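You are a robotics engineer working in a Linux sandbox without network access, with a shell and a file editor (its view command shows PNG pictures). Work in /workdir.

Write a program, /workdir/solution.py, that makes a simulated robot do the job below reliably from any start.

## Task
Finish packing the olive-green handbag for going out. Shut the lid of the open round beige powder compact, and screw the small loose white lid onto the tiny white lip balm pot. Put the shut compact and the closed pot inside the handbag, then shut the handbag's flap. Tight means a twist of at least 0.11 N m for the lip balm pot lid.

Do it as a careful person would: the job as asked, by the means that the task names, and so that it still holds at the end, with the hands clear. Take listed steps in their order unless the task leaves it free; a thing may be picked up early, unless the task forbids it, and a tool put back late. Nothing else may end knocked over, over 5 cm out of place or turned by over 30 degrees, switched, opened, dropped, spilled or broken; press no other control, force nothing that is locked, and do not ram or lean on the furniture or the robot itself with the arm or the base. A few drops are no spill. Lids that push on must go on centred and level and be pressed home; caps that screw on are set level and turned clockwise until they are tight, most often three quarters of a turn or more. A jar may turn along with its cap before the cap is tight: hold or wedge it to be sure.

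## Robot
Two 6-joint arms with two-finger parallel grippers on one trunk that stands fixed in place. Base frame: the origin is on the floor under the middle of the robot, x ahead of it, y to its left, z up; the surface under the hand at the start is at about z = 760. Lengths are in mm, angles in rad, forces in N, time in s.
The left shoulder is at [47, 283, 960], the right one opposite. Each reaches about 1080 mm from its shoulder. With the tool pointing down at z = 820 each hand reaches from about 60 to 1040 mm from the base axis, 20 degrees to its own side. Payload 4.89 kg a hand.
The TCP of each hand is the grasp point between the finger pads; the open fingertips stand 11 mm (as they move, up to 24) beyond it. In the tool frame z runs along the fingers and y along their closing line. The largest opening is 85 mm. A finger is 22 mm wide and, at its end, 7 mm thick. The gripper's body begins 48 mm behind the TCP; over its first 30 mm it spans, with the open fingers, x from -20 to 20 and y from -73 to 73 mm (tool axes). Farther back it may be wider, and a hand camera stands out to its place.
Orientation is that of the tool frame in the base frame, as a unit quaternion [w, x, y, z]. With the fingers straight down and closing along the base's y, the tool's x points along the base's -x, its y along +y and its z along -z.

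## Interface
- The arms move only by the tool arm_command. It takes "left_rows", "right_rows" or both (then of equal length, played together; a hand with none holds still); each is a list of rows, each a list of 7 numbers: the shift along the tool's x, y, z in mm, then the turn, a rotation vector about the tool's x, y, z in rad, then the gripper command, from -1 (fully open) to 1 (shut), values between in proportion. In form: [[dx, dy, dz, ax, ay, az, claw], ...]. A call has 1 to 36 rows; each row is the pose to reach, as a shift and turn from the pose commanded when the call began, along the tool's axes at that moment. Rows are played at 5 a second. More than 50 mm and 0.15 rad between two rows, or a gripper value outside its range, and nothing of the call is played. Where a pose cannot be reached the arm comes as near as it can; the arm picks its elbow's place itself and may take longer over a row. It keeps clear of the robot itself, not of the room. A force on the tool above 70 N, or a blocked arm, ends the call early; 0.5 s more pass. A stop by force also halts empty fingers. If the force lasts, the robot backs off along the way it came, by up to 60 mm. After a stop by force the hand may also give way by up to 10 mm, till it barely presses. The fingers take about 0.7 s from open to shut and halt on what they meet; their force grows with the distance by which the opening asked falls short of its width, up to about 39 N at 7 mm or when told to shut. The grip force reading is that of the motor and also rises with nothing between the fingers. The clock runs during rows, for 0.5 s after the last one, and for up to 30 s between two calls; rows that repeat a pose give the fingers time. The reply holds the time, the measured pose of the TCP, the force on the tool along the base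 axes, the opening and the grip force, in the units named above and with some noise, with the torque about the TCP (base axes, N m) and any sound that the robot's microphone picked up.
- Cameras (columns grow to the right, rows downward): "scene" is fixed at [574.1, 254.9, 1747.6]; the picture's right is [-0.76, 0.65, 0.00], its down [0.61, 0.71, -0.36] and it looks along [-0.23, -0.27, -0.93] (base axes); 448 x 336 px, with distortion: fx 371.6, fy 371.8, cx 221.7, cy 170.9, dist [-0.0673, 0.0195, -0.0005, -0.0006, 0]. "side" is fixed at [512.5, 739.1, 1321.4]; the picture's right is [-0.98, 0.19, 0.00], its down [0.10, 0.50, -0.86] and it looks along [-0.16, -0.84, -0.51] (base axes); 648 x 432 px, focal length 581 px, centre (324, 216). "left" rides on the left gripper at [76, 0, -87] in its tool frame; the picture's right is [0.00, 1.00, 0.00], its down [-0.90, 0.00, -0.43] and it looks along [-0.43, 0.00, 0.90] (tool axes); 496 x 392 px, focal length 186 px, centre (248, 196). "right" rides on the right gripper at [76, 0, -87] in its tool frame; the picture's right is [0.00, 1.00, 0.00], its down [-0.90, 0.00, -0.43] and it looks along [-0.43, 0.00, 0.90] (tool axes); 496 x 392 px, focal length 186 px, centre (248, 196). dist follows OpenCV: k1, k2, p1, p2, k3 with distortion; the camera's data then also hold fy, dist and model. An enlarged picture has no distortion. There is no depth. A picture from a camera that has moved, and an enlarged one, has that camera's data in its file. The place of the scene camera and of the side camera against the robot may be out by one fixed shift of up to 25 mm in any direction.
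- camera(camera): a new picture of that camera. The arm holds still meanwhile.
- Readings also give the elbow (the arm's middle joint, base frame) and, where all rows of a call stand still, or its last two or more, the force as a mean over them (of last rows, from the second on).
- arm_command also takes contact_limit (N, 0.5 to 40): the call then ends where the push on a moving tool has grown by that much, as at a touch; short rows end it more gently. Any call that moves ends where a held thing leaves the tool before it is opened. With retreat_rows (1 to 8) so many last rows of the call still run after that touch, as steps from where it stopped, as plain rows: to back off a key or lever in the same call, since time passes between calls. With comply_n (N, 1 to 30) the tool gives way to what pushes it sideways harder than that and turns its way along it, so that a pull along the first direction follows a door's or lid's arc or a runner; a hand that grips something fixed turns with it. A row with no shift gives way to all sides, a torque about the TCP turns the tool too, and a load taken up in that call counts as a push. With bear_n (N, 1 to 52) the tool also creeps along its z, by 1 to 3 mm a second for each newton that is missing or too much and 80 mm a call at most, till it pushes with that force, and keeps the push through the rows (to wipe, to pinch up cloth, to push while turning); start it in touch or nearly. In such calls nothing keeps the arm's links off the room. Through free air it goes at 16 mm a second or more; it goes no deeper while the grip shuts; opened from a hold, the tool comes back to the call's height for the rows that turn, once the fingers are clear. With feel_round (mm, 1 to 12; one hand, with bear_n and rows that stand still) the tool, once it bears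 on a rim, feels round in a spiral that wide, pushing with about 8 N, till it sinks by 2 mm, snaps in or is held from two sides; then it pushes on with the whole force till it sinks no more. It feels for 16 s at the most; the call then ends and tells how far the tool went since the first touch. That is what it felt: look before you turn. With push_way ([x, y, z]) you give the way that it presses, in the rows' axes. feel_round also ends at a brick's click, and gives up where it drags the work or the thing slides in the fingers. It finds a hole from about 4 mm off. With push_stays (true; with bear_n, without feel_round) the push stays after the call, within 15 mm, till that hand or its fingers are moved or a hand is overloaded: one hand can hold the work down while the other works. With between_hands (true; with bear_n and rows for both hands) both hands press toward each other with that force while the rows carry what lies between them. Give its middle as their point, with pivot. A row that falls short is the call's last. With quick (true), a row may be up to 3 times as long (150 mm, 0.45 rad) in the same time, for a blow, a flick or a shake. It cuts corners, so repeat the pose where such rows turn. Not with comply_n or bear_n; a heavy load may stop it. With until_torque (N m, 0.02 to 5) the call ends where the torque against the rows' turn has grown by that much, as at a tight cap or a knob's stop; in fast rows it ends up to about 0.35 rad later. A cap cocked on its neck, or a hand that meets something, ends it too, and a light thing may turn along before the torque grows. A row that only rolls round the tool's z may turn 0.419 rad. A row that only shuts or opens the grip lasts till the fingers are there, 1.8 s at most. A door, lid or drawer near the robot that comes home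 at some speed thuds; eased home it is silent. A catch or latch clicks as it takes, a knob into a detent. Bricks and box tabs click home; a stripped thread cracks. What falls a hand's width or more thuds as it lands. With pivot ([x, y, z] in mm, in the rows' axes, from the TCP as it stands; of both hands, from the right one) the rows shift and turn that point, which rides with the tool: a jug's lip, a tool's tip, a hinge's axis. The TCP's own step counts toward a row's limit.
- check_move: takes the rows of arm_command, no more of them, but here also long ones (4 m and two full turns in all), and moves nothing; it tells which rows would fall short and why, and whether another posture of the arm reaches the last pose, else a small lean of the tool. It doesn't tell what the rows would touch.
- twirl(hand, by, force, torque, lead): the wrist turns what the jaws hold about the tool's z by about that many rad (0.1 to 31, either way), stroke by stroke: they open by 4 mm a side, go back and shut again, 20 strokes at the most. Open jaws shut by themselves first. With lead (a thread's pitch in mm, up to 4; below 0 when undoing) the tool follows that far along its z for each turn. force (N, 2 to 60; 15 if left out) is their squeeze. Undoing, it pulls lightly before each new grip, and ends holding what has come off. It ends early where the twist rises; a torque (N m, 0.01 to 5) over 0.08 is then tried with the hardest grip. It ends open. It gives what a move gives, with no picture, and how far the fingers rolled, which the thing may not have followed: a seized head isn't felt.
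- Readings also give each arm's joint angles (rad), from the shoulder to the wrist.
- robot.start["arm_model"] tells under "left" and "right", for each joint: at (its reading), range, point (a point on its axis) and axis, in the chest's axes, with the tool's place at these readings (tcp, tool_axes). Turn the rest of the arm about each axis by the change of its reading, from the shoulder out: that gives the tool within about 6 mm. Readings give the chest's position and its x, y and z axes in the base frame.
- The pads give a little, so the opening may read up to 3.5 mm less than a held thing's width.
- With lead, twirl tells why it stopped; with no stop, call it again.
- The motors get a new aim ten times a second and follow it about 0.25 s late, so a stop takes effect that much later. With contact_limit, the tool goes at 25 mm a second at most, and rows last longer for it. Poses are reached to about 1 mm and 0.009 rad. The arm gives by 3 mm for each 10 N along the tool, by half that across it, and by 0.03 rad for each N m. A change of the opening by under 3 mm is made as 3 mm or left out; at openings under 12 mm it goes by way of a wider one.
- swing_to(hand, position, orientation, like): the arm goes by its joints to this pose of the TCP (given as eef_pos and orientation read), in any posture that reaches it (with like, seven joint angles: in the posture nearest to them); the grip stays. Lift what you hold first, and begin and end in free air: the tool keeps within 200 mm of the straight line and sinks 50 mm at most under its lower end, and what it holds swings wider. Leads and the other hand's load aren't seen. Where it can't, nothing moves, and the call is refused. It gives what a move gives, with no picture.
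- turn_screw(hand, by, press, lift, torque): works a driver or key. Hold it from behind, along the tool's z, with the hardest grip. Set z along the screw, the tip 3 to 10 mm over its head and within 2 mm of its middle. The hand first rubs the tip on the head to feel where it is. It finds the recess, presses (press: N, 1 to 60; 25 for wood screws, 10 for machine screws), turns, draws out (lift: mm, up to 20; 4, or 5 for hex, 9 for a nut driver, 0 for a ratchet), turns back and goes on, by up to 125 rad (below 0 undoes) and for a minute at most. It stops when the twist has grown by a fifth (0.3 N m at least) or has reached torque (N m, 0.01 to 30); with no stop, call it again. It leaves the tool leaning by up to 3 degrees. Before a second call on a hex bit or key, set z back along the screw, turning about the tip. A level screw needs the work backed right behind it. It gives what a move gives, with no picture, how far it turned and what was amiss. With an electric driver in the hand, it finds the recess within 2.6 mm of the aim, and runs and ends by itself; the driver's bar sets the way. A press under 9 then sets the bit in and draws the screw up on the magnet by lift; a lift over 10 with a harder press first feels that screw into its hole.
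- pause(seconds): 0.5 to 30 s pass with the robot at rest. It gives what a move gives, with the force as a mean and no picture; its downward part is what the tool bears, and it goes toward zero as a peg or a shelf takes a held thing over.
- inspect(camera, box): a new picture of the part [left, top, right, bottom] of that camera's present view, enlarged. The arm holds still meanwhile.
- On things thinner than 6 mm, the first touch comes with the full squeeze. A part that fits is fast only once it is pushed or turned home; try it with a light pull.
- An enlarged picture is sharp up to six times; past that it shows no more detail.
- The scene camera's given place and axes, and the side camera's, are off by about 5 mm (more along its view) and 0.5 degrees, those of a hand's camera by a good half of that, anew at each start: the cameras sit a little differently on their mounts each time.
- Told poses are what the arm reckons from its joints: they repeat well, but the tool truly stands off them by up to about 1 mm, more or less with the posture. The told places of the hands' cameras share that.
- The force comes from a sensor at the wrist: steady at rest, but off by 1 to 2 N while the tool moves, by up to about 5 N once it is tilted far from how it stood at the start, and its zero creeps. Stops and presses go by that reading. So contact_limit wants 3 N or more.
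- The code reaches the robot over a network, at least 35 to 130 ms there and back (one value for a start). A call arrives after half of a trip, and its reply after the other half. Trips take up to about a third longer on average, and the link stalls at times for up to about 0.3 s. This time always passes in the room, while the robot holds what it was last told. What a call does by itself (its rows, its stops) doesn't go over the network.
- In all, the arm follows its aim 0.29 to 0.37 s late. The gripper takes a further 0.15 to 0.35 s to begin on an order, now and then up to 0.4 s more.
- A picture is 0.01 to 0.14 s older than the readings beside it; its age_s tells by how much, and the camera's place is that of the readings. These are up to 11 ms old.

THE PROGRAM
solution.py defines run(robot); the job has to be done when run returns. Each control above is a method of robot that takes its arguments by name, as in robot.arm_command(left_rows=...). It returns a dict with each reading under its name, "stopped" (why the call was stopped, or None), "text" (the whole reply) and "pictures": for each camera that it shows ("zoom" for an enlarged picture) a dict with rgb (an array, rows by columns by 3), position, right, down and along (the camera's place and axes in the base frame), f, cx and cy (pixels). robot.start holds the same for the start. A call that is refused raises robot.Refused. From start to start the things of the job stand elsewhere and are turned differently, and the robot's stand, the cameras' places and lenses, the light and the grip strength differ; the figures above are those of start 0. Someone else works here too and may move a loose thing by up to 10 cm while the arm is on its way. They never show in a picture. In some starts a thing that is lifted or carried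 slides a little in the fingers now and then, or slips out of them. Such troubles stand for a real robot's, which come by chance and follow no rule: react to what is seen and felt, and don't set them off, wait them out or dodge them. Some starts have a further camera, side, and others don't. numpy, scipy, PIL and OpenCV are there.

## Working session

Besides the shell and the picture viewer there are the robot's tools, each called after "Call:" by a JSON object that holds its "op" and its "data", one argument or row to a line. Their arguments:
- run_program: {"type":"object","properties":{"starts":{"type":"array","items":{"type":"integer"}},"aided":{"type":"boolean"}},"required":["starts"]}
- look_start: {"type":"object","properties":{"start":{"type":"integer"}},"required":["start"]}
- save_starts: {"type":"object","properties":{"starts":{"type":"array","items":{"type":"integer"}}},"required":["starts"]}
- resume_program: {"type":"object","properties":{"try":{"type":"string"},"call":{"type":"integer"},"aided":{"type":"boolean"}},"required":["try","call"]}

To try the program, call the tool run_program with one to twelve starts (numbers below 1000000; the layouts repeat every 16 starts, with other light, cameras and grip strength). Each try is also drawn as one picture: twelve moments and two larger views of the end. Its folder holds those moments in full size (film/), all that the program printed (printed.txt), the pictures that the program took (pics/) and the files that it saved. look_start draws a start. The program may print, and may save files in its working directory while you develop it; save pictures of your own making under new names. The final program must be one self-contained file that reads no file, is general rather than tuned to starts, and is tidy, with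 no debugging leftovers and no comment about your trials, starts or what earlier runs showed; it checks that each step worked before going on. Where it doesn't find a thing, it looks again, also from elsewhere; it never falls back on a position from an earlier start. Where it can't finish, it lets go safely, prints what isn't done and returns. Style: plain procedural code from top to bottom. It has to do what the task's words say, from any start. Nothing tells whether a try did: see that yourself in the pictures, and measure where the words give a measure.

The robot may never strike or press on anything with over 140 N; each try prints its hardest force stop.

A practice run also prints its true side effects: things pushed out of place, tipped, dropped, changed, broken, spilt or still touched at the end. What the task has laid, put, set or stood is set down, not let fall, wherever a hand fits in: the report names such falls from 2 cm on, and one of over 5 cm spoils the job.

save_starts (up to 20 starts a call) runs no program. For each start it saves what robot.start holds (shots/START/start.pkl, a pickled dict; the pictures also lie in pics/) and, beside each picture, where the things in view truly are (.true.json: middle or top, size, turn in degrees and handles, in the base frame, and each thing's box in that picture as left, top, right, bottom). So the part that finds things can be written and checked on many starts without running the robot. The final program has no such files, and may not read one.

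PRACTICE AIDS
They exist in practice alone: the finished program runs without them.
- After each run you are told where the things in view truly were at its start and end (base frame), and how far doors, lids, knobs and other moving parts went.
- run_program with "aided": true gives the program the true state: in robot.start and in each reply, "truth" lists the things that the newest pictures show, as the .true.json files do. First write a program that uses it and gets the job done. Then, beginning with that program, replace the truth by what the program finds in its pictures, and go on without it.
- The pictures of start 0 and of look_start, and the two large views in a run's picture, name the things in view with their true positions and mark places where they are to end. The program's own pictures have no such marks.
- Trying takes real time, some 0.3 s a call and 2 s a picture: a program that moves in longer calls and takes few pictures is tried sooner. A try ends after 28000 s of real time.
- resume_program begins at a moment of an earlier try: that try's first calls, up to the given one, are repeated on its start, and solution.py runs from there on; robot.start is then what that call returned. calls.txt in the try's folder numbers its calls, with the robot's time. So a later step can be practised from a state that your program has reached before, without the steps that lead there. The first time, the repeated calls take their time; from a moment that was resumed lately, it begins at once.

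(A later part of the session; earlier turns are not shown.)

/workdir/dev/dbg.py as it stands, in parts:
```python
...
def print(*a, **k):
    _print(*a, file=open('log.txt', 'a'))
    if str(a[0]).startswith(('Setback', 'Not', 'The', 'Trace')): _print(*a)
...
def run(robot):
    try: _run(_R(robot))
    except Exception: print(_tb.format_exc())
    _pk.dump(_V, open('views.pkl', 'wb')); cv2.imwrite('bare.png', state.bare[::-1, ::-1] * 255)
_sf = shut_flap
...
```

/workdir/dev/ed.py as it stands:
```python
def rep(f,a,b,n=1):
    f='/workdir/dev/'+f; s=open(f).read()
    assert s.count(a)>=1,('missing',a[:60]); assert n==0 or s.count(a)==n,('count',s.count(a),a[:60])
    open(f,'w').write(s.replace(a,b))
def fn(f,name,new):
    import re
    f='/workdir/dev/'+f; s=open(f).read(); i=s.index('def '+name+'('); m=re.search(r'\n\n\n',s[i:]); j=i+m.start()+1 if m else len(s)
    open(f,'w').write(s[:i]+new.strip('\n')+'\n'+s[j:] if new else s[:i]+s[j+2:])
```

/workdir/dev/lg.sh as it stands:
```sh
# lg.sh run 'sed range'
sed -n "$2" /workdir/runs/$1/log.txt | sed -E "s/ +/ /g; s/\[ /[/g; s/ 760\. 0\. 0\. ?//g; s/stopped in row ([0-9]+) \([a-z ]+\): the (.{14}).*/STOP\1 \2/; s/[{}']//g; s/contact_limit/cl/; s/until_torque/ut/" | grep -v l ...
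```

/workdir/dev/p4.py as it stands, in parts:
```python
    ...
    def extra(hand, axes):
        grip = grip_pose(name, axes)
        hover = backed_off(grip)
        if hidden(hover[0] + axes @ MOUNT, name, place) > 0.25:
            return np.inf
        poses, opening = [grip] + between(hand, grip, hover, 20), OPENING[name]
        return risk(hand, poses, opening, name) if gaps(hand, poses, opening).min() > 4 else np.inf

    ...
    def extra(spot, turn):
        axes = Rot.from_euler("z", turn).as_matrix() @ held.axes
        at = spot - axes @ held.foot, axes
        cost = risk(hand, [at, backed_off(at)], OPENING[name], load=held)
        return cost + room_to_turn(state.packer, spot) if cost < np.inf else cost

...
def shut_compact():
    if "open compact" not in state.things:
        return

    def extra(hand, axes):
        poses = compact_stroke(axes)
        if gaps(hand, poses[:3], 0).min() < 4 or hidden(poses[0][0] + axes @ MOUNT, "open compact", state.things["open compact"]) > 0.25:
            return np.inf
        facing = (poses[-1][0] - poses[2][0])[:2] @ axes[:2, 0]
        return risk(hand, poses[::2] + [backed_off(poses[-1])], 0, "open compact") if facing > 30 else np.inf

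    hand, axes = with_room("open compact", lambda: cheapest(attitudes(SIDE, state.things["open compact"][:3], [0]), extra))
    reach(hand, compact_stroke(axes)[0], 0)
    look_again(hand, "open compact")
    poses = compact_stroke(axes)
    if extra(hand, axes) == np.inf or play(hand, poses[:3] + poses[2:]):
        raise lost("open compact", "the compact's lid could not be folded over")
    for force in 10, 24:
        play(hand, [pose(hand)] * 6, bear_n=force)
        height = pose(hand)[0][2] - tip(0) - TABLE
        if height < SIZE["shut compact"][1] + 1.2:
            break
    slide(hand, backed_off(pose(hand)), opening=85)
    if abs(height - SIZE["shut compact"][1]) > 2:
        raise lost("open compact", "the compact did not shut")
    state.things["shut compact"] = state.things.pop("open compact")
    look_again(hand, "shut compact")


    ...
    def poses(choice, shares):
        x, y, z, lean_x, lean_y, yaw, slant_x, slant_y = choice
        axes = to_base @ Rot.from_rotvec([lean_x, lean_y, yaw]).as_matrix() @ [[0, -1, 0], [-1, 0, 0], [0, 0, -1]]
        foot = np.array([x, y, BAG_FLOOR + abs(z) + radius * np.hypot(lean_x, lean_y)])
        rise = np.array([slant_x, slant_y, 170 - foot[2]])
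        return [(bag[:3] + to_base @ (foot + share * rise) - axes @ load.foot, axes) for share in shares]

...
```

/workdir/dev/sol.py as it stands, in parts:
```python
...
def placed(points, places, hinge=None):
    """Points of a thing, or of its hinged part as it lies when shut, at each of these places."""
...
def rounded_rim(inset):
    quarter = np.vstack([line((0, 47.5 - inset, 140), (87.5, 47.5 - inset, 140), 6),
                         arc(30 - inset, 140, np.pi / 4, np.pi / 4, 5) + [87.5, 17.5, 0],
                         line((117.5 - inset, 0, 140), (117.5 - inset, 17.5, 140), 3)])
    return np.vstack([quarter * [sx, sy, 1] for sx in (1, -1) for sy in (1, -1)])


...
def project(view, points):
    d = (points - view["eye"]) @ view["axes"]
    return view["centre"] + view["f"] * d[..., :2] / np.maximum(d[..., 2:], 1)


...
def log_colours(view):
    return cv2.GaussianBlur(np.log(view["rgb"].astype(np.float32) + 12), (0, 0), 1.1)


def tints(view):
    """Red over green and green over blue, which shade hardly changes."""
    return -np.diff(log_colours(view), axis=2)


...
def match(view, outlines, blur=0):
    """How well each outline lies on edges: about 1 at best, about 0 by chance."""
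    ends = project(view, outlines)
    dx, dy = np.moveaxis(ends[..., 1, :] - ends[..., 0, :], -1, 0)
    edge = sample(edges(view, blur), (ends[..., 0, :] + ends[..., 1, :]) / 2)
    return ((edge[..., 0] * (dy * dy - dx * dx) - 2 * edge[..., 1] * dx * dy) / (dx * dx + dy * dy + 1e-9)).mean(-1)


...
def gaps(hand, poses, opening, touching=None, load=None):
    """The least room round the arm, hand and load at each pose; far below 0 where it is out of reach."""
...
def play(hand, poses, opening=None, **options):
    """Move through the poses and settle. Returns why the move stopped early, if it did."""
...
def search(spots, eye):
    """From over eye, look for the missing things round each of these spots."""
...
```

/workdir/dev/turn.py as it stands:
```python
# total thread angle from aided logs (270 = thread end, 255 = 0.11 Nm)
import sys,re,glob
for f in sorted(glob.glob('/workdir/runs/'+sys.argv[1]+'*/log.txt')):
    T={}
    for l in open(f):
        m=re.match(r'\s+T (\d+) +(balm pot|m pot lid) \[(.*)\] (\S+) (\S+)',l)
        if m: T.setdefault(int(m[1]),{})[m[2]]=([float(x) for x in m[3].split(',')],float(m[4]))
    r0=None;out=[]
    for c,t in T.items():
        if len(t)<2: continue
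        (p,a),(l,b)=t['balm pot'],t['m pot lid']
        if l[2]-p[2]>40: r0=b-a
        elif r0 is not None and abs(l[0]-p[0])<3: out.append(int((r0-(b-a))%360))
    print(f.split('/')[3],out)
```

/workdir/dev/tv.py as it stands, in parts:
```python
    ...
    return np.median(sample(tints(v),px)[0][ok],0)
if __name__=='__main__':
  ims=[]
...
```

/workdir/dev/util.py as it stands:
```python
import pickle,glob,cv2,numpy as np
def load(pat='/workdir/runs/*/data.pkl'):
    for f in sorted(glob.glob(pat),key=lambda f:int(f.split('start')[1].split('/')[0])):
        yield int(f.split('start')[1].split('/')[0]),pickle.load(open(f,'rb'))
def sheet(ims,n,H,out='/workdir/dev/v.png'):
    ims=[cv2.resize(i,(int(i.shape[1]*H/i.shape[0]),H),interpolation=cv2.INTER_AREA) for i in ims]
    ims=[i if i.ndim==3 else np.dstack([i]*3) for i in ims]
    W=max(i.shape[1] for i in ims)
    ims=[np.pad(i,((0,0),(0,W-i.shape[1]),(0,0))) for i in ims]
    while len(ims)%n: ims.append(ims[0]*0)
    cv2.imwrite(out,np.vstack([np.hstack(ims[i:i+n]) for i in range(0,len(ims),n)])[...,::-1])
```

Call:
{"op": "run_program", "data": {
  "starts": [39,46,49,50,51,58,61,62],
  "aided": true
}}

```text
start 39: the program ran to its end; ended at 347 s after 146 calls; force stops 0; side effects: none; picture: runs/029_start39/film.png
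truly, at the start (base frame, mm): beige compact lid middle [504.0, -79.0, 804.0], turned to 100.1 degrees (shut 0.0, open 120.0); lip balm pot middle [295.0, -69.0, 771.0], turned 98.0 degrees; olive handbag top [372.0, 334.0, 766.0], turned 32.0 degrees; powder compact middle [525.0, -41.0, 766.0], turned 151.0 degrees; olive handbag flap middle [318.0, 421.0, 951.0], turned to 150.0 degrees (shut 0.0, open 150.0); olive handbag middle [372.0, 334.0, 830.0], turned 32.0 degrees; kitchen scale tare button middle [574.0, 505.0, 779.0], slid to -0.0 (shut 0.0, open 2.0); index card middle [615.0, 390.0, 760.0], turned -180.0 degrees; desk fan vanes middle [929.0, 530.0, 1025.0], turned to -0.0 degrees (shut 0.0, open 180.0)
truly, at the end (base frame, mm): beige compact lid middle [349.0, 309.0, 783.0], turned to -0.0 degrees (shut 0.0, open 120.0); lip balm pot middle [417.0, 326.0, 777.0], turned 16.0 degrees; olive handbag top [376.0, 327.0, 766.0], turned 32.0 degrees; powder compact middle [349.0, 309.0, 772.0], turned -140.0 degrees; olive handbag flap middle [388.0, 308.0, 888.0], turned to -0.0 degrees (shut 0.0, open 150.0)
truly, parts that move: beige compact lid turns from 0 (shut) to 120 (open) degrees: 100.1 at the start, -0 to 100.1 on the way, -0 at the end; olive handbag flap turns from 0 (shut) to 150 (open) degrees: 150 at the start, -0 to 150 on the way, -0 at the end; kitchen scale tare button slides from 0 (shut) to 2 (open) mm: -0 at the start, -0 to -0 on the way, -0 at the end; desk fan vanes turns from 0 (shut) to 180 (open) degrees: -0 at the start, -0 to -0 on the way, -0 at the end; nude eyeshadow palette lid turns from 0 (shut) to 120 (open) degrees: -0 at the start, -0 to -0 on the way, -0 at the end; binder clip lever turns from 0 (shut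) to 41 (open) degrees: -0 at the start, -0 to -0 on the way, -0 at the end; rose eyeshadow palette lid turns from 0 (shut) to 120 (open) degrees: -0 at the start, -0 to -0 on the way, -0 at the end
Setback: the fingers did not get the shut compact
Setback: the shut compact slipped out of the fingers
Setback: the shut compact slipped out of the fingers
The handbag is packed and shut.

start 46: the program ran to its end; ended at 331 s after 147 calls; force stops 0; side effects: none; picture: runs/029_start46/film.png
truly, at the start (base frame, mm): beige compact lid middle [494.0, 37.0, 804.0], turned to 100.1 degrees (shut 0.0, open 120.0); lip balm pot middle [489.0, -256.0, 771.0], turned 156.0 degrees; olive handbag top [568.0, 116.0, 766.0], turned 176.0 degrees; powder compact middle [503.0, -6.0, 766.0], turned 12.0 degrees; olive handbag flap middle [560.0, 14.0, 951.0], turned to 150.0 degrees (shut 0.0, open 150.0); olive handbag middle [568.0, 116.0, 830.0], turned 176.0 degrees; lip balm pot lid middle [410.0, 10.0, 765.0], turned 90.0 degrees
truly, at the end (base frame, mm): beige compact lid middle [600.0, 119.0, 783.0], turned to -0.0 degrees (shut 0.0, open 120.0); lip balm pot middle [541.0, 137.0, 777.0], turned 93.0 degrees; olive handbag top [568.0, 118.0, 766.0], turned 175.0 degrees; powder compact middle [600.0, 119.0, 772.0], turned -87.0 degrees; olive handbag flap middle [570.0, 140.0, 888.0], turned to -0.0 degrees (shut 0.0, open 150.0)
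truly, parts that move: beige compact lid turns from 0 (shut) to 120 (open) degrees: 100.1 at the start, -0 to 120 on the way, -0 at the end; olive handbag flap turns from 0 (shut) to 150 (open) degrees: 150 at the start, -0 to 150 on the way, -0 at the end; nude eyeshadow palette lid turns from 0 (shut) to 120 (open) degrees: -0 at the start, -0 to -0 on the way, -0 at the end; binder clip lever turns from 0 (shut) to 41 (open) degrees: -0 at the start, -0 to -0 on the way, -0 at the end; rose eyeshadow palette lid turns from 0 (shut) to 120 (open) degrees: -0 at the start, -0 to -0 on the way, -0 at the end; pink compact lid turns from 0 (shut) to 120 (open) degrees: -0 at the start, -0 to -0 on the way, -0 at the end
Setback: the fingers met something on the way to the open compact
The handbag is packed and shut.

start 49: the program ran to its end; ended at 247 s after 103 calls; force stops 0; side effects: none; picture: runs/029_start49/film.png
truly, at the start (base frame, mm): beige compact lid middle [405.0, -445.0, 804.0], turned to 100.1 degrees (shut 0.0, open 120.0); lip balm pot middle [350.0, -224.0, 771.0], turned -94.0 degrees; olive handbag top [490.0, 107.0, 766.0], turned 145.0 degrees; powder compact middle [403.0, -401.0, 766.0], turned -178.0 degrees; olive handbag flap middle [432.0, 23.0, 951.0], turned to 150.0 degrees (shut 0.0, open 150.0); olive handbag middle [490.0, 107.0, 830.0], turned 145.0 degrees; makeup brush middle [570.0, -490.0, 776.0], turned 94.0 degrees; makeup brush middle [635.0, -490.0, 776.0], turned 87.0 degrees; lip balm pot lid middle [360.0, -90.0, 765.0], turned 90.0 degrees
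truly, at the end (base frame, mm): beige compact lid middle [514.0, 90.0, 783.0], turned to -0.0 degrees (shut 0.0, open 120.0); lip balm pot middle [473.0, 141.0, 777.0], turned -156.0 degrees; olive handbag top [490.0, 108.0, 766.0], turned 145.0 degrees; powder compact middle [514.0, 90.0, 772.0], turned -175.0 degrees; olive handbag flap middle [503.0, 126.0, 888.0], turned to -0.0 degrees (shut 0.0, open 150.0)
truly, parts that move: beige compact lid turns from 0 (shut) to 120 (open) degrees: 100.1 at the start, -0 to 100.1 on the way, -0 at the end; olive handbag flap turns from 0 (shut) to 150 (open) degrees: 150 at the start, -0 to 150 on the way, -0 at the end; pink compact lid turns from 0 (shut) to 120 (open) degrees: -0 at the start, -0 to -0 on the way, -0 at the end; nude eyeshadow palette lid turns from 0 (shut) to 120 (open) degrees: -0 at the start, -0 to -0 on the way, -0 at the end; rose eyeshadow palette lid turns from 0 (shut) to 120 (open) degrees: -0 at the start, -0 to -0 on the way, -0 at the end; binder clip lever turns from 0 (shut) to 41 (open) degrees: -0 at the start, -0 to -0 on the way, -0 at the end; kitchen scale tare button slides from 0 (shut) to 2 (open) mm: -0 at the start, -0 to -0 on the way, -0 at the end
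The handbag is packed and shut.

start 50: the program ran to its end; ended at 299 s after 125 calls; force stops 0; side effects: none; picture: runs/029_start50/film.png
truly, at the start (base frame, mm): beige compact lid middle [443.0, -60.0, 804.0], turned to 100.1 degrees (shut 0.0, open 120.0); lip balm pot middle [457.0, -308.0, 771.0], turned 14.0 degrees; olive handbag top [556.0, 161.0, 766.0], turned 126.0 degrees; powder compact middle [413.0, -92.0, 766.0], turned -43.0 degrees; olive handbag flap middle [473.0, 101.0, 951.0], turned to 150.0 degrees (shut 0.0, open 150.0)
truly, at the end (base frame, mm): beige compact lid middle [578.0, 137.0, 783.0], turned to -0.0 degrees (shut 0.0, open 120.0); lip balm pot middle [537.0, 196.0, 777.0], turned -35.0 degrees; olive handbag top [558.0, 163.0, 766.0], turned 126.0 degrees; powder compact middle [578.0, 137.0, 772.0], turned 4.0 degrees; olive handbag flap middle [576.0, 176.0, 888.0], turned to -0.0 degrees (shut 0.0, open 150.0)
truly, parts that move: beige compact lid turns from 0 (shut) to 120 (open) degrees: 100.1 at the start, -0 to 100.2 on the way, -0 at the end; olive handbag flap turns from 0 (shut) to 150 (open) degrees: 150 at the start, -0 to 150 on the way, -0 at the end; nude eyeshadow palette lid turns from 0 (shut) to 120 (open) degrees: -0 at the start, -0 to -0 on the way, -0 at the end; binder clip lever turns from 0 (shut) to 41 (open) degrees: -0 at the start, -0 to -0 on the way, -0 at the end; rose eyeshadow palette lid turns from 0 (shut) to 120 (open) degrees: -0 at the start, -0 to -0 on the way, -0 at the end; pink compact lid turns from 0 (shut) to 120 (open) degrees: -0 at the start, -0 to -0 on the way, -0 at the end; kitchen scale tare button slides from 0 (shut) to 2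 (open) mm: -0 at the start, -0 to -0 on the way, -0 at the end
Setback: the compact's lid could not be folded over
The handbag is packed and shut.

start 51: the program ran to its end; ended at 290 s after 111 calls; force stops 0; side effects: none; picture: runs/029_start51/film.png
truly, at the start (base frame, mm): beige compact lid middle [558.0, -12.0, 804.0], turned to 100.1 degrees (shut 0.0, open 120.0); lip balm pot middle [366.0, -104.0, 771.0], turned -2.0 degrees; olive handbag top [441.0, 173.0, 766.0], turned -97.0 degrees; powder compact middle [596.0, 10.0, 766.0], turned 120.0 degrees; olive handbag flap middle [542.0, 160.0, 951.0], turned to 150.0 degrees (shut 0.0, open 150.0); olive handbag middle [441.0, 173.0, 830.0], turned -97.0 degrees; desk fan vanes middle [879.0, 480.0, 1025.0], turned to -0.0 degrees (shut 0.0, open 180.0); nude eyeshadow palette lid middle [610.0, -190.0, 771.0], turned to -0.0 degrees (shut 0.0, open 120.0); index card middle [565.0, 340.0, 760.0], turned -180.0 degrees; nude eyeshadow palette middle [610.0, -190.0, 764.0], turned -98.0 degrees; highlighter box middle [590.0, -80.0, 764.0], turned -48.0 degrees; kitchen scale tare button middle [524.0, 455.0, 779.0], slid to -0.0 (shut 0.0, open 2.0); binder clip lever middle [674.0, -81.0, 768.0], turned to -0.0 degrees (shut 0.0, open 41.0)
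truly, at the end (base frame, mm): beige compact lid middle [430.0, 142.0, 783.0], turned to -0.0 degrees (shut 0.0, open 120.0); lip balm pot middle [427.0, 212.0, 777.0], turned -60.0 degrees; olive handbag top [439.0, 173.0, 766.0], turned -97.0 degrees; powder compact middle [430.0, 142.0, 772.0], turned 149.0 degrees; olive handbag flap middle [417.0, 176.0, 888.0], turned to -0.0 degrees (shut 0.0, open 150.0)
truly, parts that move: beige compact lid turns from 0 (shut) to 120 (open) degrees: 100.1 at the start, -0 to 100.1 on the way, -0 at the end; olive handbag flap turns from 0 (shut) to 150 (open) degrees: 150 at the start, -0 to 150 on the way, -0 at the end; desk fan vanes turns from 0 (shut) to 180 (open) degrees: -0 at the start, -0 to -0 on the way, -0 at the end; nude eyeshadow palette lid turns from 0 (shut) to 120 (open) degrees: -0 at the start, -0 to -0 on the way, -0 at the end; kitchen scale tare button slides from 0 (shut) to 2 (open) mm: -0 at the start, -0 to -0 on the way, -0 at the end; binder clip lever turns from 0 (shut) to 41 (open) degrees: -0 at the start, -0 to -0 on the way, -0 at the end; rose eyeshadow palette lid turns from 0 (shut) to 120 (open) degrees: -0 at the start, -0 to -0 on the way, -0 at the end
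Setback: the shut compact slipped out of the fingers
The handbag is packed and shut.

start 58: the program ran to its end; ended at 257 s after 113 calls; force stops 0; side effects: none; picture: runs/029_start58/film.png
truly, at the start (base frame, mm): beige compact lid middle [357.0, -255.0, 804.0], turned to 100.1 degrees (shut 0.0, open 120.0); lip balm pot middle [423.0, -124.0, 771.0], turned 71.0 degrees; olive handbag top [405.0, 50.0, 766.0], turned 33.0 degrees; powder compact middle [362.0, -298.0, 766.0], turned 7.0 degrees; olive handbag flap middle [349.0, 135.0, 951.0], turned to 150.0 degrees (shut 0.0, open 150.0); olive handbag middle [405.0, 50.0, 830.0], turned 33.0 degrees; makeup brush middle [585.0, -490.0, 776.0], turned 87.0 degrees; makeup brush middle [520.0, -490.0, 776.0], turned 94.0 degrees; pink compact lid middle [690.0, -435.0, 777.0], turned to -0.0 degrees (shut 0.0, open 120.0); lipstick cap middle [777.0, -393.0, 814.0], turned -90.0 degrees; lipstick cap middle [785.0, -435.0, 814.0], turned -90.0 degrees; lipstick cap middle [785.0, -351.0, 814.0], turned -90.0 degrees; powder compact middle [690.0, -435.0, 766.0], turned -95.0 degrees; thin bangle middle [645.0, -345.0, 762.0], turned 120.0 degrees; lipstick middle [777.0, -393.0, 794.0], turned -90.0 degrees; lipstick middle [785.0, -435.0, 794.0], turned -90.0 degrees
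truly, at the end (base frame, mm): beige compact lid middle [437.0, 64.0, 783.0], turned to -0.0 degrees (shut 0.0, open 120.0); lip balm pot middle [381.0, 20.0, 777.0], turned -9.0 degrees; olive handbag top [406.0, 48.0, 766.0], turned 33.0 degrees; powder compact middle [437.0, 64.0, 772.0], turned 58.0 degrees; olive handbag flap middle [418.0, 30.0, 888.0], turned to -0.0 degrees (shut 0.0, open 150.0)
truly, parts that move: beige compact lid turns from 0 (shut) to 120 (open) degrees: 100.1 at the start, -0 to 100.1 on the way, -0 at the end; olive handbag flap turns from 0 (shut) to 150 (open) degrees: 150 at the start, -0 to 150 on the way, -0 at the end; pink compact lid turns from 0 (shut) to 120 (open) degrees: -0 at the start, -0 to -0 on the way, -0 at the end; nude eyeshadow palette lid turns from 0 (shut) to 120 (open) degrees: -0 at the start, -0 to -0 on the way, -0 at the end; binder clip lever turns from 0 (shut) to 41 (open) degrees: -0 at the start, -0 to -0 on the way, -0 at the end; rose eyeshadow palette lid turns from 0 (shut) to 120 (open) degrees: -0 at the start, -0 to -0 on the way, -0 at the end; kitchen scale tare button slides from 0 (shut) to 2 (open) mm: -0 at the start, -0 to -0 on the way, -0 at the end
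Setback: the shut compact slipped out of the fingers
Setback: the fingers met something on the way to the shut compact
The handbag is packed and shut.

start 61: the program ran to its end; ended at 212 s after 91 calls; force stops 0; side effects: none; picture: runs/029_start61/film.png
truly, at the start (base frame, mm): beige compact lid middle [529.0, -331.0, 804.0], turned to 100.1 degrees (shut 0.0, open 120.0); lip balm pot middle [455.0, -76.0, 771.0], turned 177.0 degrees; olive handbag top [669.0, 167.0, 766.0], turned -176.0 degrees; powder compact middle [500.0, -298.0, 766.0], turned -139.0 degrees; olive handbag flap middle [675.0, 65.0, 951.0], turned to 150.0 degrees (shut 0.0, open 150.0); olive handbag middle [669.0, 167.0, 830.0], turned -176.0 degrees
truly, at the end (base frame, mm): beige compact lid middle [699.0, 173.0, 783.0], turned to -0.0 degrees (shut 0.0, open 120.0); lip balm pot middle [630.0, 165.0, 777.0], turned 101.0 degrees; olive handbag top [669.0, 168.0, 766.0], turned -177.0 degrees; powder compact middle [699.0, 173.0, 772.0], turned -143.0 degrees; olive handbag flap middle [668.0, 190.0, 888.0], turned to -0.0 degrees (shut 0.0, open 150.0)
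truly, parts that move: beige compact lid turns from 0 (shut) to 120 (open) degrees: 100.1 at the start, -0 to 100.1 on the way, -0 at the end; olive handbag flap turns from 0 (shut) to 150 (open) degrees: 150 at the start, -0 to 150 on the way, -0 at the end; nude eyeshadow palette lid turns from 0 (shut) to 120 (open) degrees: -0 at the start, -0 to -0 on the way, -0 at the end; pink compact lid turns from 0 (shut) to 120 (open) degrees: -0 at the start, -0 to -0 on the way, -0 at the end; binder clip lever turns from 0 (shut) to 41 (open) degrees: -0 at the start, -0 to -0 on the way, -0 at the end; rose eyeshadow palette lid turns from 0 (shut) to 120 (open) degrees: -0 at the start, -0 to -0 on the way, -0 at the end; kitchen scale tare button slides from 0 (shut) to 2 (open) mm: -0 at the start, -0 to -0 on the way, -0 at the end; water spray bottle trigger turns from 0 (shut) to 20 (open) degrees: -0 at the start, -0 to -0 on the way, -0 at the end
The handbag is packed and shut.

start 62: the program ran to its end; ended at 296 s after 117 calls; force stops 0; side effects: none; picture: runs/029_start62/film.png
truly, at the start (base frame, mm): beige compact lid middle [494.0, 37.0, 804.0], turned to 100.1 degrees (shut 0.0, open 120.0); lip balm pot middle [489.0, -256.0, 771.0], turned 156.0 degrees; olive handbag top [568.0, 116.0, 766.0], turned 176.0 degrees; powder compact middle [503.0, -6.0, 766.0], turned 12.0 degrees; olive handbag flap middle [560.0, 14.0, 951.0], turned to 150.0 degrees (shut 0.0, open 150.0); olive handbag middle [568.0, 116.0, 830.0], turned 176.0 degrees
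truly, at the end (base frame, mm): beige compact lid middle [599.0, 117.0, 783.0], turned to -0.0 degrees (shut 0.0, open 120.0); lip balm pot middle [537.0, 128.0, 777.0], turned 93.0 degrees; olive handbag top [568.0, 119.0, 766.0], turned 176.0 degrees; powder compact middle [599.0, 117.0, 772.0], turned 57.0 degrees; olive handbag flap middle [570.0, 141.0, 888.0], turned to -0.0 degrees (shut 0.0, open 150.0)
truly, parts that move: beige compact lid turns from 0 (shut) to 120 (open) degrees: 100.1 at the start, -0 to 100.2 on the way, -0 at the end; olive handbag flap turns from 0 (shut) to 150 (open) degrees: 150 at the start, -0 to 150 on the way, -0 at the end; nude eyeshadow palette lid turns from 0 (shut) to 120 (open) degrees: -0 at the start, -0 to -0 on the way, -0 at the end; binder clip lever turns from 0 (shut) to 41 (open) degrees: -0 at the start, -0 to -0 on the way, -0 at the end; rose eyeshadow palette lid turns from 0 (shut) to 120 (open) degrees: -0 at the start, -0 to -0 on the way, -0 at the end; pink compact lid turns from 0 (shut) to 120 (open) degrees: -0 at the start, -0 to -0 on the way, -0 at the end
The handbag is packed and shut.
```

```bash
cd /workdir/dev; for s in 39 51 58; do echo "## $s"; sh lg.sh 029_start$s '/===== pack_compact/,/===== pack_pot/p' | grep -v -E " T [0-9]+ (balm|m pot)|fit |plan_pack" | grep -B7 -A1 Setback | cut -c1-150; done
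```

```text
## 39
 T 58 mpact lid [526.0, -41.0, 777.0] None None
 rec shut compact ((0.61 [526.3 -40.7]))
#59 t126 r 6 cl: 8 ([526.8 -40.8 782.5] R(yaw83 tilt0)) F [0.2, -0.3, 0.5] Mz 0.01 o 85.0 
#60 t128 r 1 ([525.7 -40. 782.7] R(yaw83 tilt0)) F [-0.2, 0.1, 0.3] Mz 0.01 o 85.0 
#61 t130 r 3 ([525.8 -40.8 784.1] R(yaw83 tilt0)) F [-0.7, -1.1, 2.8] Mz 0.0 o 0.0 
#62 t133 r 3 ([525.8 -40.3 782.9] R(yaw83 tilt0)) F [0.3, -0.1, 0.1] Mz -0.01 o 85.0 
#63 t135 r 3 ([526.3 -41. 853.6] R(yaw83 tilt0)) F [0.0, -0.1, -0.6] Mz -0.01 o 85.0 
Setback: the fingers did not get the shut compact
#64 t140 r 23 ([340.3 -620. 1228.7] R(yaw-58 tilt0)) F [-0.2, -0.3, -0.5] Mz -0.02 o 85.0 
--
 T 73 mpact lid [557.0, -92.0, 777.0] None None
 rec shut compact ((0.55 [557. -92.5]))
#74 t163 r 6 cl: 8 ([557.5 -92.1 783.2] R(yaw54 tilt0)) F [-0.3, 0.1, 0.4] Mz 0.02 o 85.0 
#75 t164 r 1 ([556.7 -93. 783.1] R(yaw54 tilt0)) F [-0.1, -0.1, 0.4] Mz 0.01 o 85.0 
#76 t167 r 3 ([556.2 -92.4 783.4] R(yaw54 tilt0)) F [0.1, -0.3, 0.4] Mz 0.02 o 67.5 
#77 t169 r 5 ([557.2 -92.2 852.9] R(yaw54 tilt0)) F [-0.1, 0.2, -0.9] Mz 0.0 o 67.5 
#78 t171 r 15 ([460.7 166.3 925.9] R(yaw102 tilt4)) F [-0.1, -0.1, -0.1] Mz -0.01 o 3.1 STOP8 held thing lef
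Setback: the shut compact slipped out of the fingers
#79 t178 r 25 ([339.6 -620.6 1229.5] R(yaw-58 tilt0)) F [-0.1, 0.1, 0.1] Mz -0.01 o 0.0 
--
 T 96 mpact lid [486.0, 86.0, 777.0] None None
 rec shut compact ((0.57 [486.2 86.1]))
#97 t206 r 6 cl: 8 ([486.5 86. 783.1] R(yaw72 tilt0)) F [0.0, 0.0, 0.4] Mz 0.0 o 85.0 
#98 t208 r 1 ([486. 86.3 783.1] R(yaw72 tilt0)) F [-0.4, -0.4, 0.0] Mz 0.01 o 85.0 
#99 t210 r 3 ([486. 86.3 783.2] R(yaw72 tilt0)) F [-0.3, 0.1, 0.2] Mz 0.02 o 67.2 
#100 t212 r 5 ([486. 86.2 852.4] R(yaw72 tilt0)) F [0.1, -0.1, -0.9] Mz 0.0 o 67.2 
#101 t215 r 14 ([405.3 231.8 944.3] R(yaw122 tilt6)) F [-0.1, -0.2, -0.5] Mz 0.0 o 0.0 STOP9 held thing lef
Setback: the shut compact slipped out of the fingers
#102 t222 r 28 ([338.3 -619.9 1229.7] R(yaw-58 tilt0)) F [-0.1, 0.1, -0.2] Mz 0.0 o 0.0 
## 51
 rec shut compact ((0.42 [596.6 10.1]))
#61 t154 l 6 cl: 8 ([597.3 7.9 785.6] R(yaw-60 tilt29)) F [-0.4, 0.8, 2.0] Mz 0.07 o 85.1 
#62 t155 l 1 ([597.3 7.9 785.6] R(yaw-60 tilt29)) F [-0.3, 0.8, 2.1] Mz 0.07 o 85.1 
#63 t158 l 3 ([598.1 8.1 785.3] R(yaw-60 tilt30)) F [0.1, 1.2, 2.1] Mz 0.12 o 68.1 
#64 t160 l 5 ([612.7 -18. 847.6] R(yaw-60 tilt30)) F [0.2, 1.8, 0.3] Mz 0.13 o 68.1 
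#65 t164 l 10 ([469.3 -192.8 844.9] R(yaw-105 tilt29)) F [-1.0, 2.2, 0.7] Mz -0.07 o 68.1 
#66 t166 l 2 ([470.1 -193.6 808.4] R(yaw-106 tilt30)) F [-1.8, 2.2, 9.6] Mz -0.05 o 16.3 STOP4 held thing lef
Setback: the shut compact slipped out of the fingers
#67 t168 l 3 ([461.9 -221.5 867.4] R(yaw-106 tilt30)) F [-1.1, 2.2, 1.4] Mz -0.07 o 0.0 
## 58
#56 t120 r 3 ([363.8 -296.2 853.7] R(yaw89 tilt0)) F [0.8, 0.1, -0.2] Mz 0.02 o 85.2 
 T 57 mpact lid [362.0, -298.0, 777.0] None None
 rec shut compact ((0.63 [362.1 -297.]))
#58 t124 r 6 cl: 8 ([362.1 -297.1 782.9] R(yaw89 tilt0)) F [0.4, -0.2, 0.0] Mz 0.01 o 85.2 
#59 t125 r 1 ([362.1 -297.1 782.9] R(yaw89 tilt0)) F [0.3, -0.1, 0.1] Mz 0.0 o 85.2 
#60 t127 r 3 ([362. -297.1 783.2] R(yaw89 tilt0)) F [0.1, -0.2, 0.5] Mz 0.0 o 67.7 
#61 t129 r 5 ([361.5 -297.1 852.9] R(yaw89 tilt0)) F [0.5, -0.1, -0.3] Mz 0.0 o 49.2 STOP7 held thing lef
Setback: the shut compact slipped out of the fingers
#62 t133 r 15 ([299.4 87.9 1199.7] R(yaw149 tilt0)) F [0.2, -0.8, 0.0] Mz 0.0 o 0.0 
--
 rec shut compact ((0.69 [346.8 -295.2]))
 plan_pick (shut compact (right) (0) -1.53) -> (right R(yaw89 tilt0)) 0.0s
#68 t142 r 11 ([346.1 -295.9 853.2] R(yaw89 tilt0)) F [0.7, -0.5, 0.2] Mz 0.0 o 0.0 
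#69 t145 r 3 ([346.2 -295.9 853.2] R(yaw89 tilt0)) F [0.5, -0.6, 0.3] Mz 0.0 o 85.2 
 T 70 mpact lid [348.0, -297.0, 777.0] None None
 rec shut compact ((0.67 [347.9 -296.2]))
#71 t148 r 6 cl: 8 ([349.5 -296.1 792. ] R(yaw89 tilt0)) F [0.2, 0.9, 2.2] Mz 0.03 o 85.6 STOP7 force on the t
Setback: the fingers met something on the way to the shut compact
#72 t150 r 3 ([348.2 -296.3 862. ] R(yaw89 tilt0)) F [0.3, 0.0, 0.2] Mz 0.0 o 85.2 
```

```bash
cd /workdir/dev; sh lg.sh 029_start58 '/^#72/,/^#85/p' | grep -E "T .*mpact" | head -3; echo; sh lg.sh 029_start46 '/===== shut_compact/,/===== screw/p' | grep -v -E " T [0-9]+ (balm|m pot)|fit " | head -16; echo;  sh lg.sh 029_start50 '/===== shut_compact/,/===== screw/p' | grep -v -E " T [0-9]+ (balm|m pot)|fit " | grep -B8 -A8 Setback; cat > sl.py <<'EOF'
import glob,re,sys,numpy as np
for f in sorted(glob.glob(f'../runs/{sys.argv[1]}_*/log.txt')):
    L=[l for l in open(f) if re.match(r'\s+fit (lid|shut|closed)',l)]; o=[]
    for a,b in zip(L[::2],L[1::2]):
        A,B=[np.array(re.findall(r'-?\d+\.\d*',x),float) for x in (a,b)]
        o.append('%s %.2f/%.2f %s'%(a.split()[1][0],A[5],B[5],np.round(B[6:9]-B[:3]).astype(int)))
    print(f.split('/')[2],' | '.join(o))
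EOF
python3 sl.py 029; python3 turn.py 029
```

```text
 T 74 mpact lid [394.0, -316.0, 777.0] None None
 T 75 mpact lid [394.0, -316.0, 777.0] None None
 T 77 mpact lid [394.0, -316.0, 777.0] None None

===== shut_compact bag: [567.7 115.9 760. 175.5 150. ], open compact: [502.6 -5.6 760. 11.5 100.1], pot: [488.5 -255.6], lid: [409.5 10.5]
 plan_pick (open compact view range(-50, 51, 10)) -> (right R(yaw76 tilt39)) 1.1s
#23 t34 l 35 ([340.1 619.6 1230.2] R(yaw58 tilt0)) F [0.1, 0.4, 0.0] Mz 0.01 o 85.3 
#24 t39 r 22 ([491.7 -47.8 836.9] R(yaw76 tilt40)) F [-1.1, -1.2, 0.4] Mz -0.06 o 85.3 
 T 25 mpact lid [494.0, 37.0, 804.0] None None
 rec open compact ()
#26 t43 r 6 cl: 8 ([501.8 -11.1 784.3] R(yaw76 tilt40)) F [0.1, -2.0, 2.3] Mz 0.02 o 85.7 STOP8 force on the t
Setback: the fingers met something on the way to the open compact
#27 t45 r 3 ([493.1 -48.5 839.9] R(yaw76 tilt40)) F [-1.1, -0.6, 0.1] Mz -0.09 o 85.3 
#28 t50 r 22 ([340.6 -620.9 1230.3] R(yaw-58 tilt0)) F [0.0, 0.3, 0.2] Mz 0.0 o 85.3 
#29 t55 l 16 ([604.4 116.4 1199.9] R(yaw0 tilt0)) F [0.4, 0.2, -0.1] Mz -0.01 o 85.3 
 T 30 mpact lid [468.0, 2.0, 799.0] None None
 fit_bag (view [0.1 -0. ]) -> (0.64 [567.9 115.9 760. 175.3 150. ]) 0.3s
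 T 31 mpact lid [468.0, 2.0, 799.0] None None
#32 t58 l 6 ([577.5 -5.2 1199.5] R(yaw0 tilt0)) F [0.1, -0.5, 0.0] Mz 0.0 o 85.3 
 T 33 mpact lid [468.0, 2.0, 799.0] None None

 T 34 mpact lid [419.0, -178.0, 804.0] None None
 rec open compact ((0.62 [390. -209.5]))
 fit_compact_lid (view [390. -209.5]) -> (0.46 [390. -209.5 760. 316.8 99.7]) 0.1s
#35 t62 l 3 ([384.6 -218.6 850.4] R(yaw-122 tilt9)) F [-0.5, 0.2, 0.4] Mz -0.05 o 0.0 
#36 t68 l 19 ([447.7 -160.4 890.6] R(yaw-28 tilt0)) F [-0.5, -0.1, -0.2] Mz -0.02 o 0.0 
 T 37 mpact lid [419.0, -178.0, 804.0] None None
 rec open compact ((0.74 [389.4 -209.4]))
 fit_compact_lid (view [389.4 -209.4]) -> (0.37 [389.4 -209.4 760. 317.1 100.1]) 0.1s
Setback: the compacts lid could not be folded over
#38 t72 l 13 ([580.7 124.5 1199.5] R(yaw-29 tilt0)) F [-0.1, -0.3, -0.1] Mz -0.04 o 0.0 
 T 39 mpact lid [419.0, -178.0, 804.0] None None
 fit_bag (view [0.1 0. ]) -> (0.56 [555.6 161.9 760. 125.8 150. ]) 0.3s
 T 40 mpact lid [419.0, -178.0, 804.0] None None
#41 t77 l 16 ([340.3 620.5 1228.3] R(yaw58 tilt0)) F [-0.3, -0.5, 0.6] Mz -0.01 o 0.0 
#42 t81 r 13 ([465.9 -209.2 1199.8] R(yaw0 tilt0)) F [0.4, -0.3, -0.1] Mz 0.0 o 85.1 
 T 43 mpact lid [419.0, -178.0, 804.0] None None
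 T 44 mpact lid [419.0, -178.0, 804.0] None None
029_start39 l 0.50/0.53 [0 0 1] | s 0.37/0.68 [0 0 2] | c 0.35/0.48 [ 0 -1  2]
029_start46 l 0.58/0.65 [ 0  1 -1] | s 0.45/0.74 [0 1 1] | c 0.50/0.51 [1 1 0]
029_start49 l 0.50/0.55 [-1  1 -1] | s 0.37/0.74 [0 0 2] | c 0.38/0.47 [1 0 2]
029_start50 l 0.54/0.65 [ 0  1 -1] | s 0.47/0.50 [-7  1 -4] | c 0.53/0.53 [1 0 1]
029_start51 l 0.47/0.47 [ 1 -1  0] | s 0.36/0.69 [0 1 2] | c 0.35/0.51 [-1  0  1]
029_start58 l 0.64/0.66 [0 0 0] | s 0.34/0.81 [ 0 -2 -3] | c 0.44/0.56 [ 1 -1  1]
029_start61 l 0.51/0.54 [0 2 0] | s 0.46/0.68 [0 0 1] | c 0.36/0.44 [1 2 1]
029_start62 l 0.58/0.60 [ 0  1 -1] | s 0.44/0.67 [1 0 1] | c 0.48/0.48 [1 1 0]
029_start39 [248, 248, 264, 264, 264, 264, 264, 264, 264, 264, 265, 265, 265]
029_start46 [248, 248, 265, 265, 265, 265, 265, 265, 265, 265]
029_start49 [248, 248, 268, 268, 268, 268, 268, 267, 267, 268]
029_start50 [247, 247, 268, 268, 268, 268, 268, 268]
029_start51 [246, 246, 264, 264, 264, 264, 264, 264, 264, 265]
029_start58 [248, 248, 266, 266, 266, 266, 266, 266, 266, 266, 266, 266, 266, 265, 265, 265]
029_start61 [256, 256, 273, 273, 273, 273, 273, 273, 273, 273]
029_start62 [247, 247, 264, 264, 264, 264, 264, 264]
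```

```bash
cd /workdir/dev; python3 - <<'EOF'
from ed import rep
rep('p4.py','''    if extra(hand, axes) == np.inf or play(hand, poses[:3] + poses[2:]):''','''    room = min(gaps(hand, poses[:3], 0).min(), gaps(hand, poses, 0, "open compact").min())
    if room < 1 or play(hand, poses[:3] + poses[2:]):''')
EOF
cat > ib.py <<'EOF'
import glob,pickle,re
from util import *
def views(pat='029'):
  for f in sorted(glob.glob(f'../runs/{pat}_*/log.txt')):
    m=re.search(r'INBAG (\d+)',open(f).read())
    if m: yield f.split('/')[2],[v for v in pickle.load(open(f.replace('log.txt','views.pkl'),'rb')) if v['call']==int(m[1])][0]
if __name__=='__main__': sheet([v['rgb'] for _,v in views()],4,330)
EOF
python3 ib.py
```

```text
(no output)
```

View /workdir/dev/v.png

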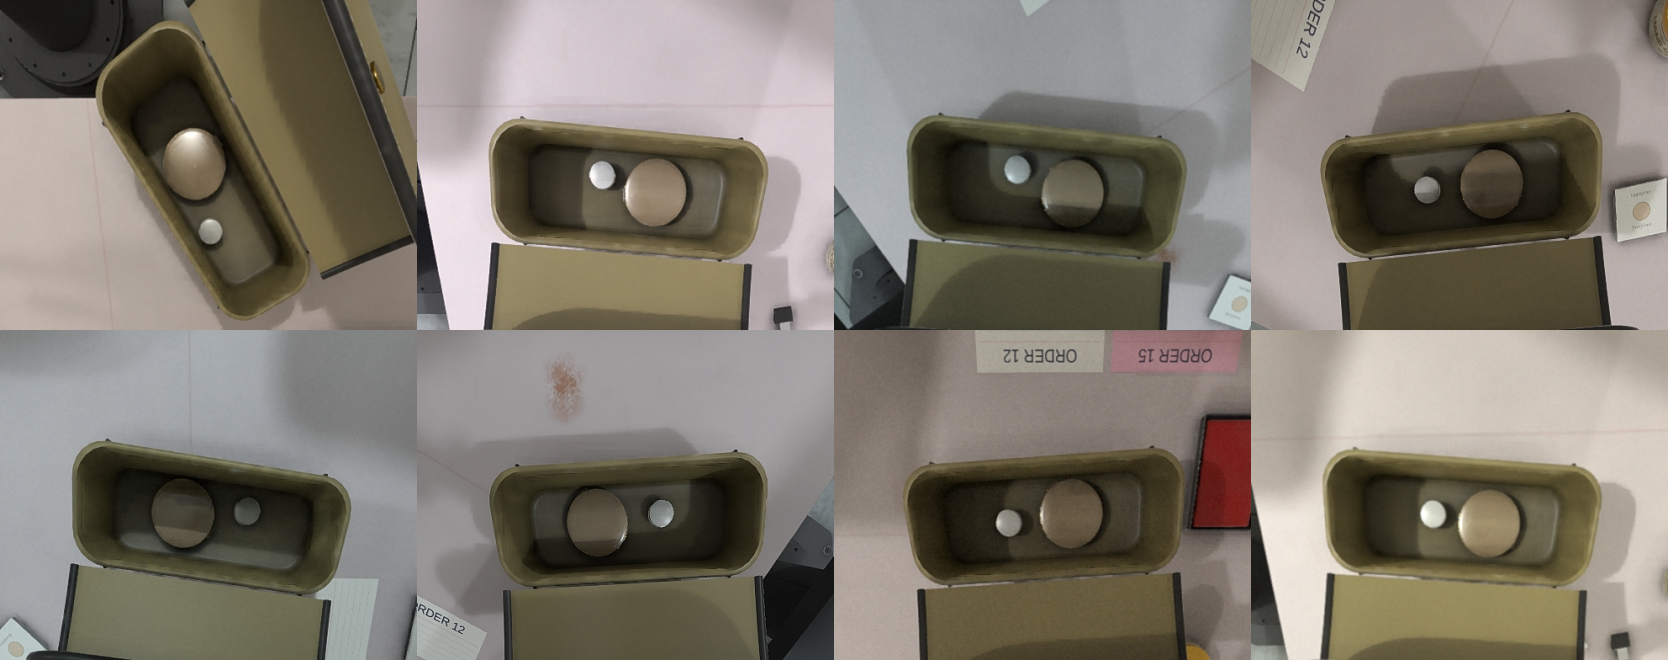

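```bash
cd /workdir/dev; cat > t.py <<'EOF'
from ib import *
import sol as S
ims=[]
for n,v in views():
    bag=v['things']['bag']; t=S.tints(v); g=S.log_colours(v)
    mouth=np.zeros(t.shape[:2],np.uint8); cv2.fillConvexPoly(mouth,cv2.convexHull(S.project(v,S.placed(S.rounded_rim(8)[:,0],[bag])[0]).astype(np.int32)),1)
    m=mouth>0; lin=np.median(t[m],0); d=t-lin; b=g[...,2]-np.median(g[...,2][m])
    print(n,(lin-v['tint']).round(2))
    im=np.dstack([np.clip(d[...,0]/0.2,0,1),np.clip(-d[...,1]/0.5,0,1),np.clip(b/1.2,0,1)])*255*m[...,None]
    ims.append(im.astype(np.uint8))
sheet(ims,4,300)
EOF
python3 t.py
```

```text
029_start39 [0.04 0.24]
029_start46 [0.04 0.24]
029_start49 [0.04 0.27]
029_start50 [0.05 0.26]
029_start51 [0.04 0.25]
029_start58 [0.04 0.25]
029_start61 [0.04 0.26]
029_start62 [0.05 0.26]
```

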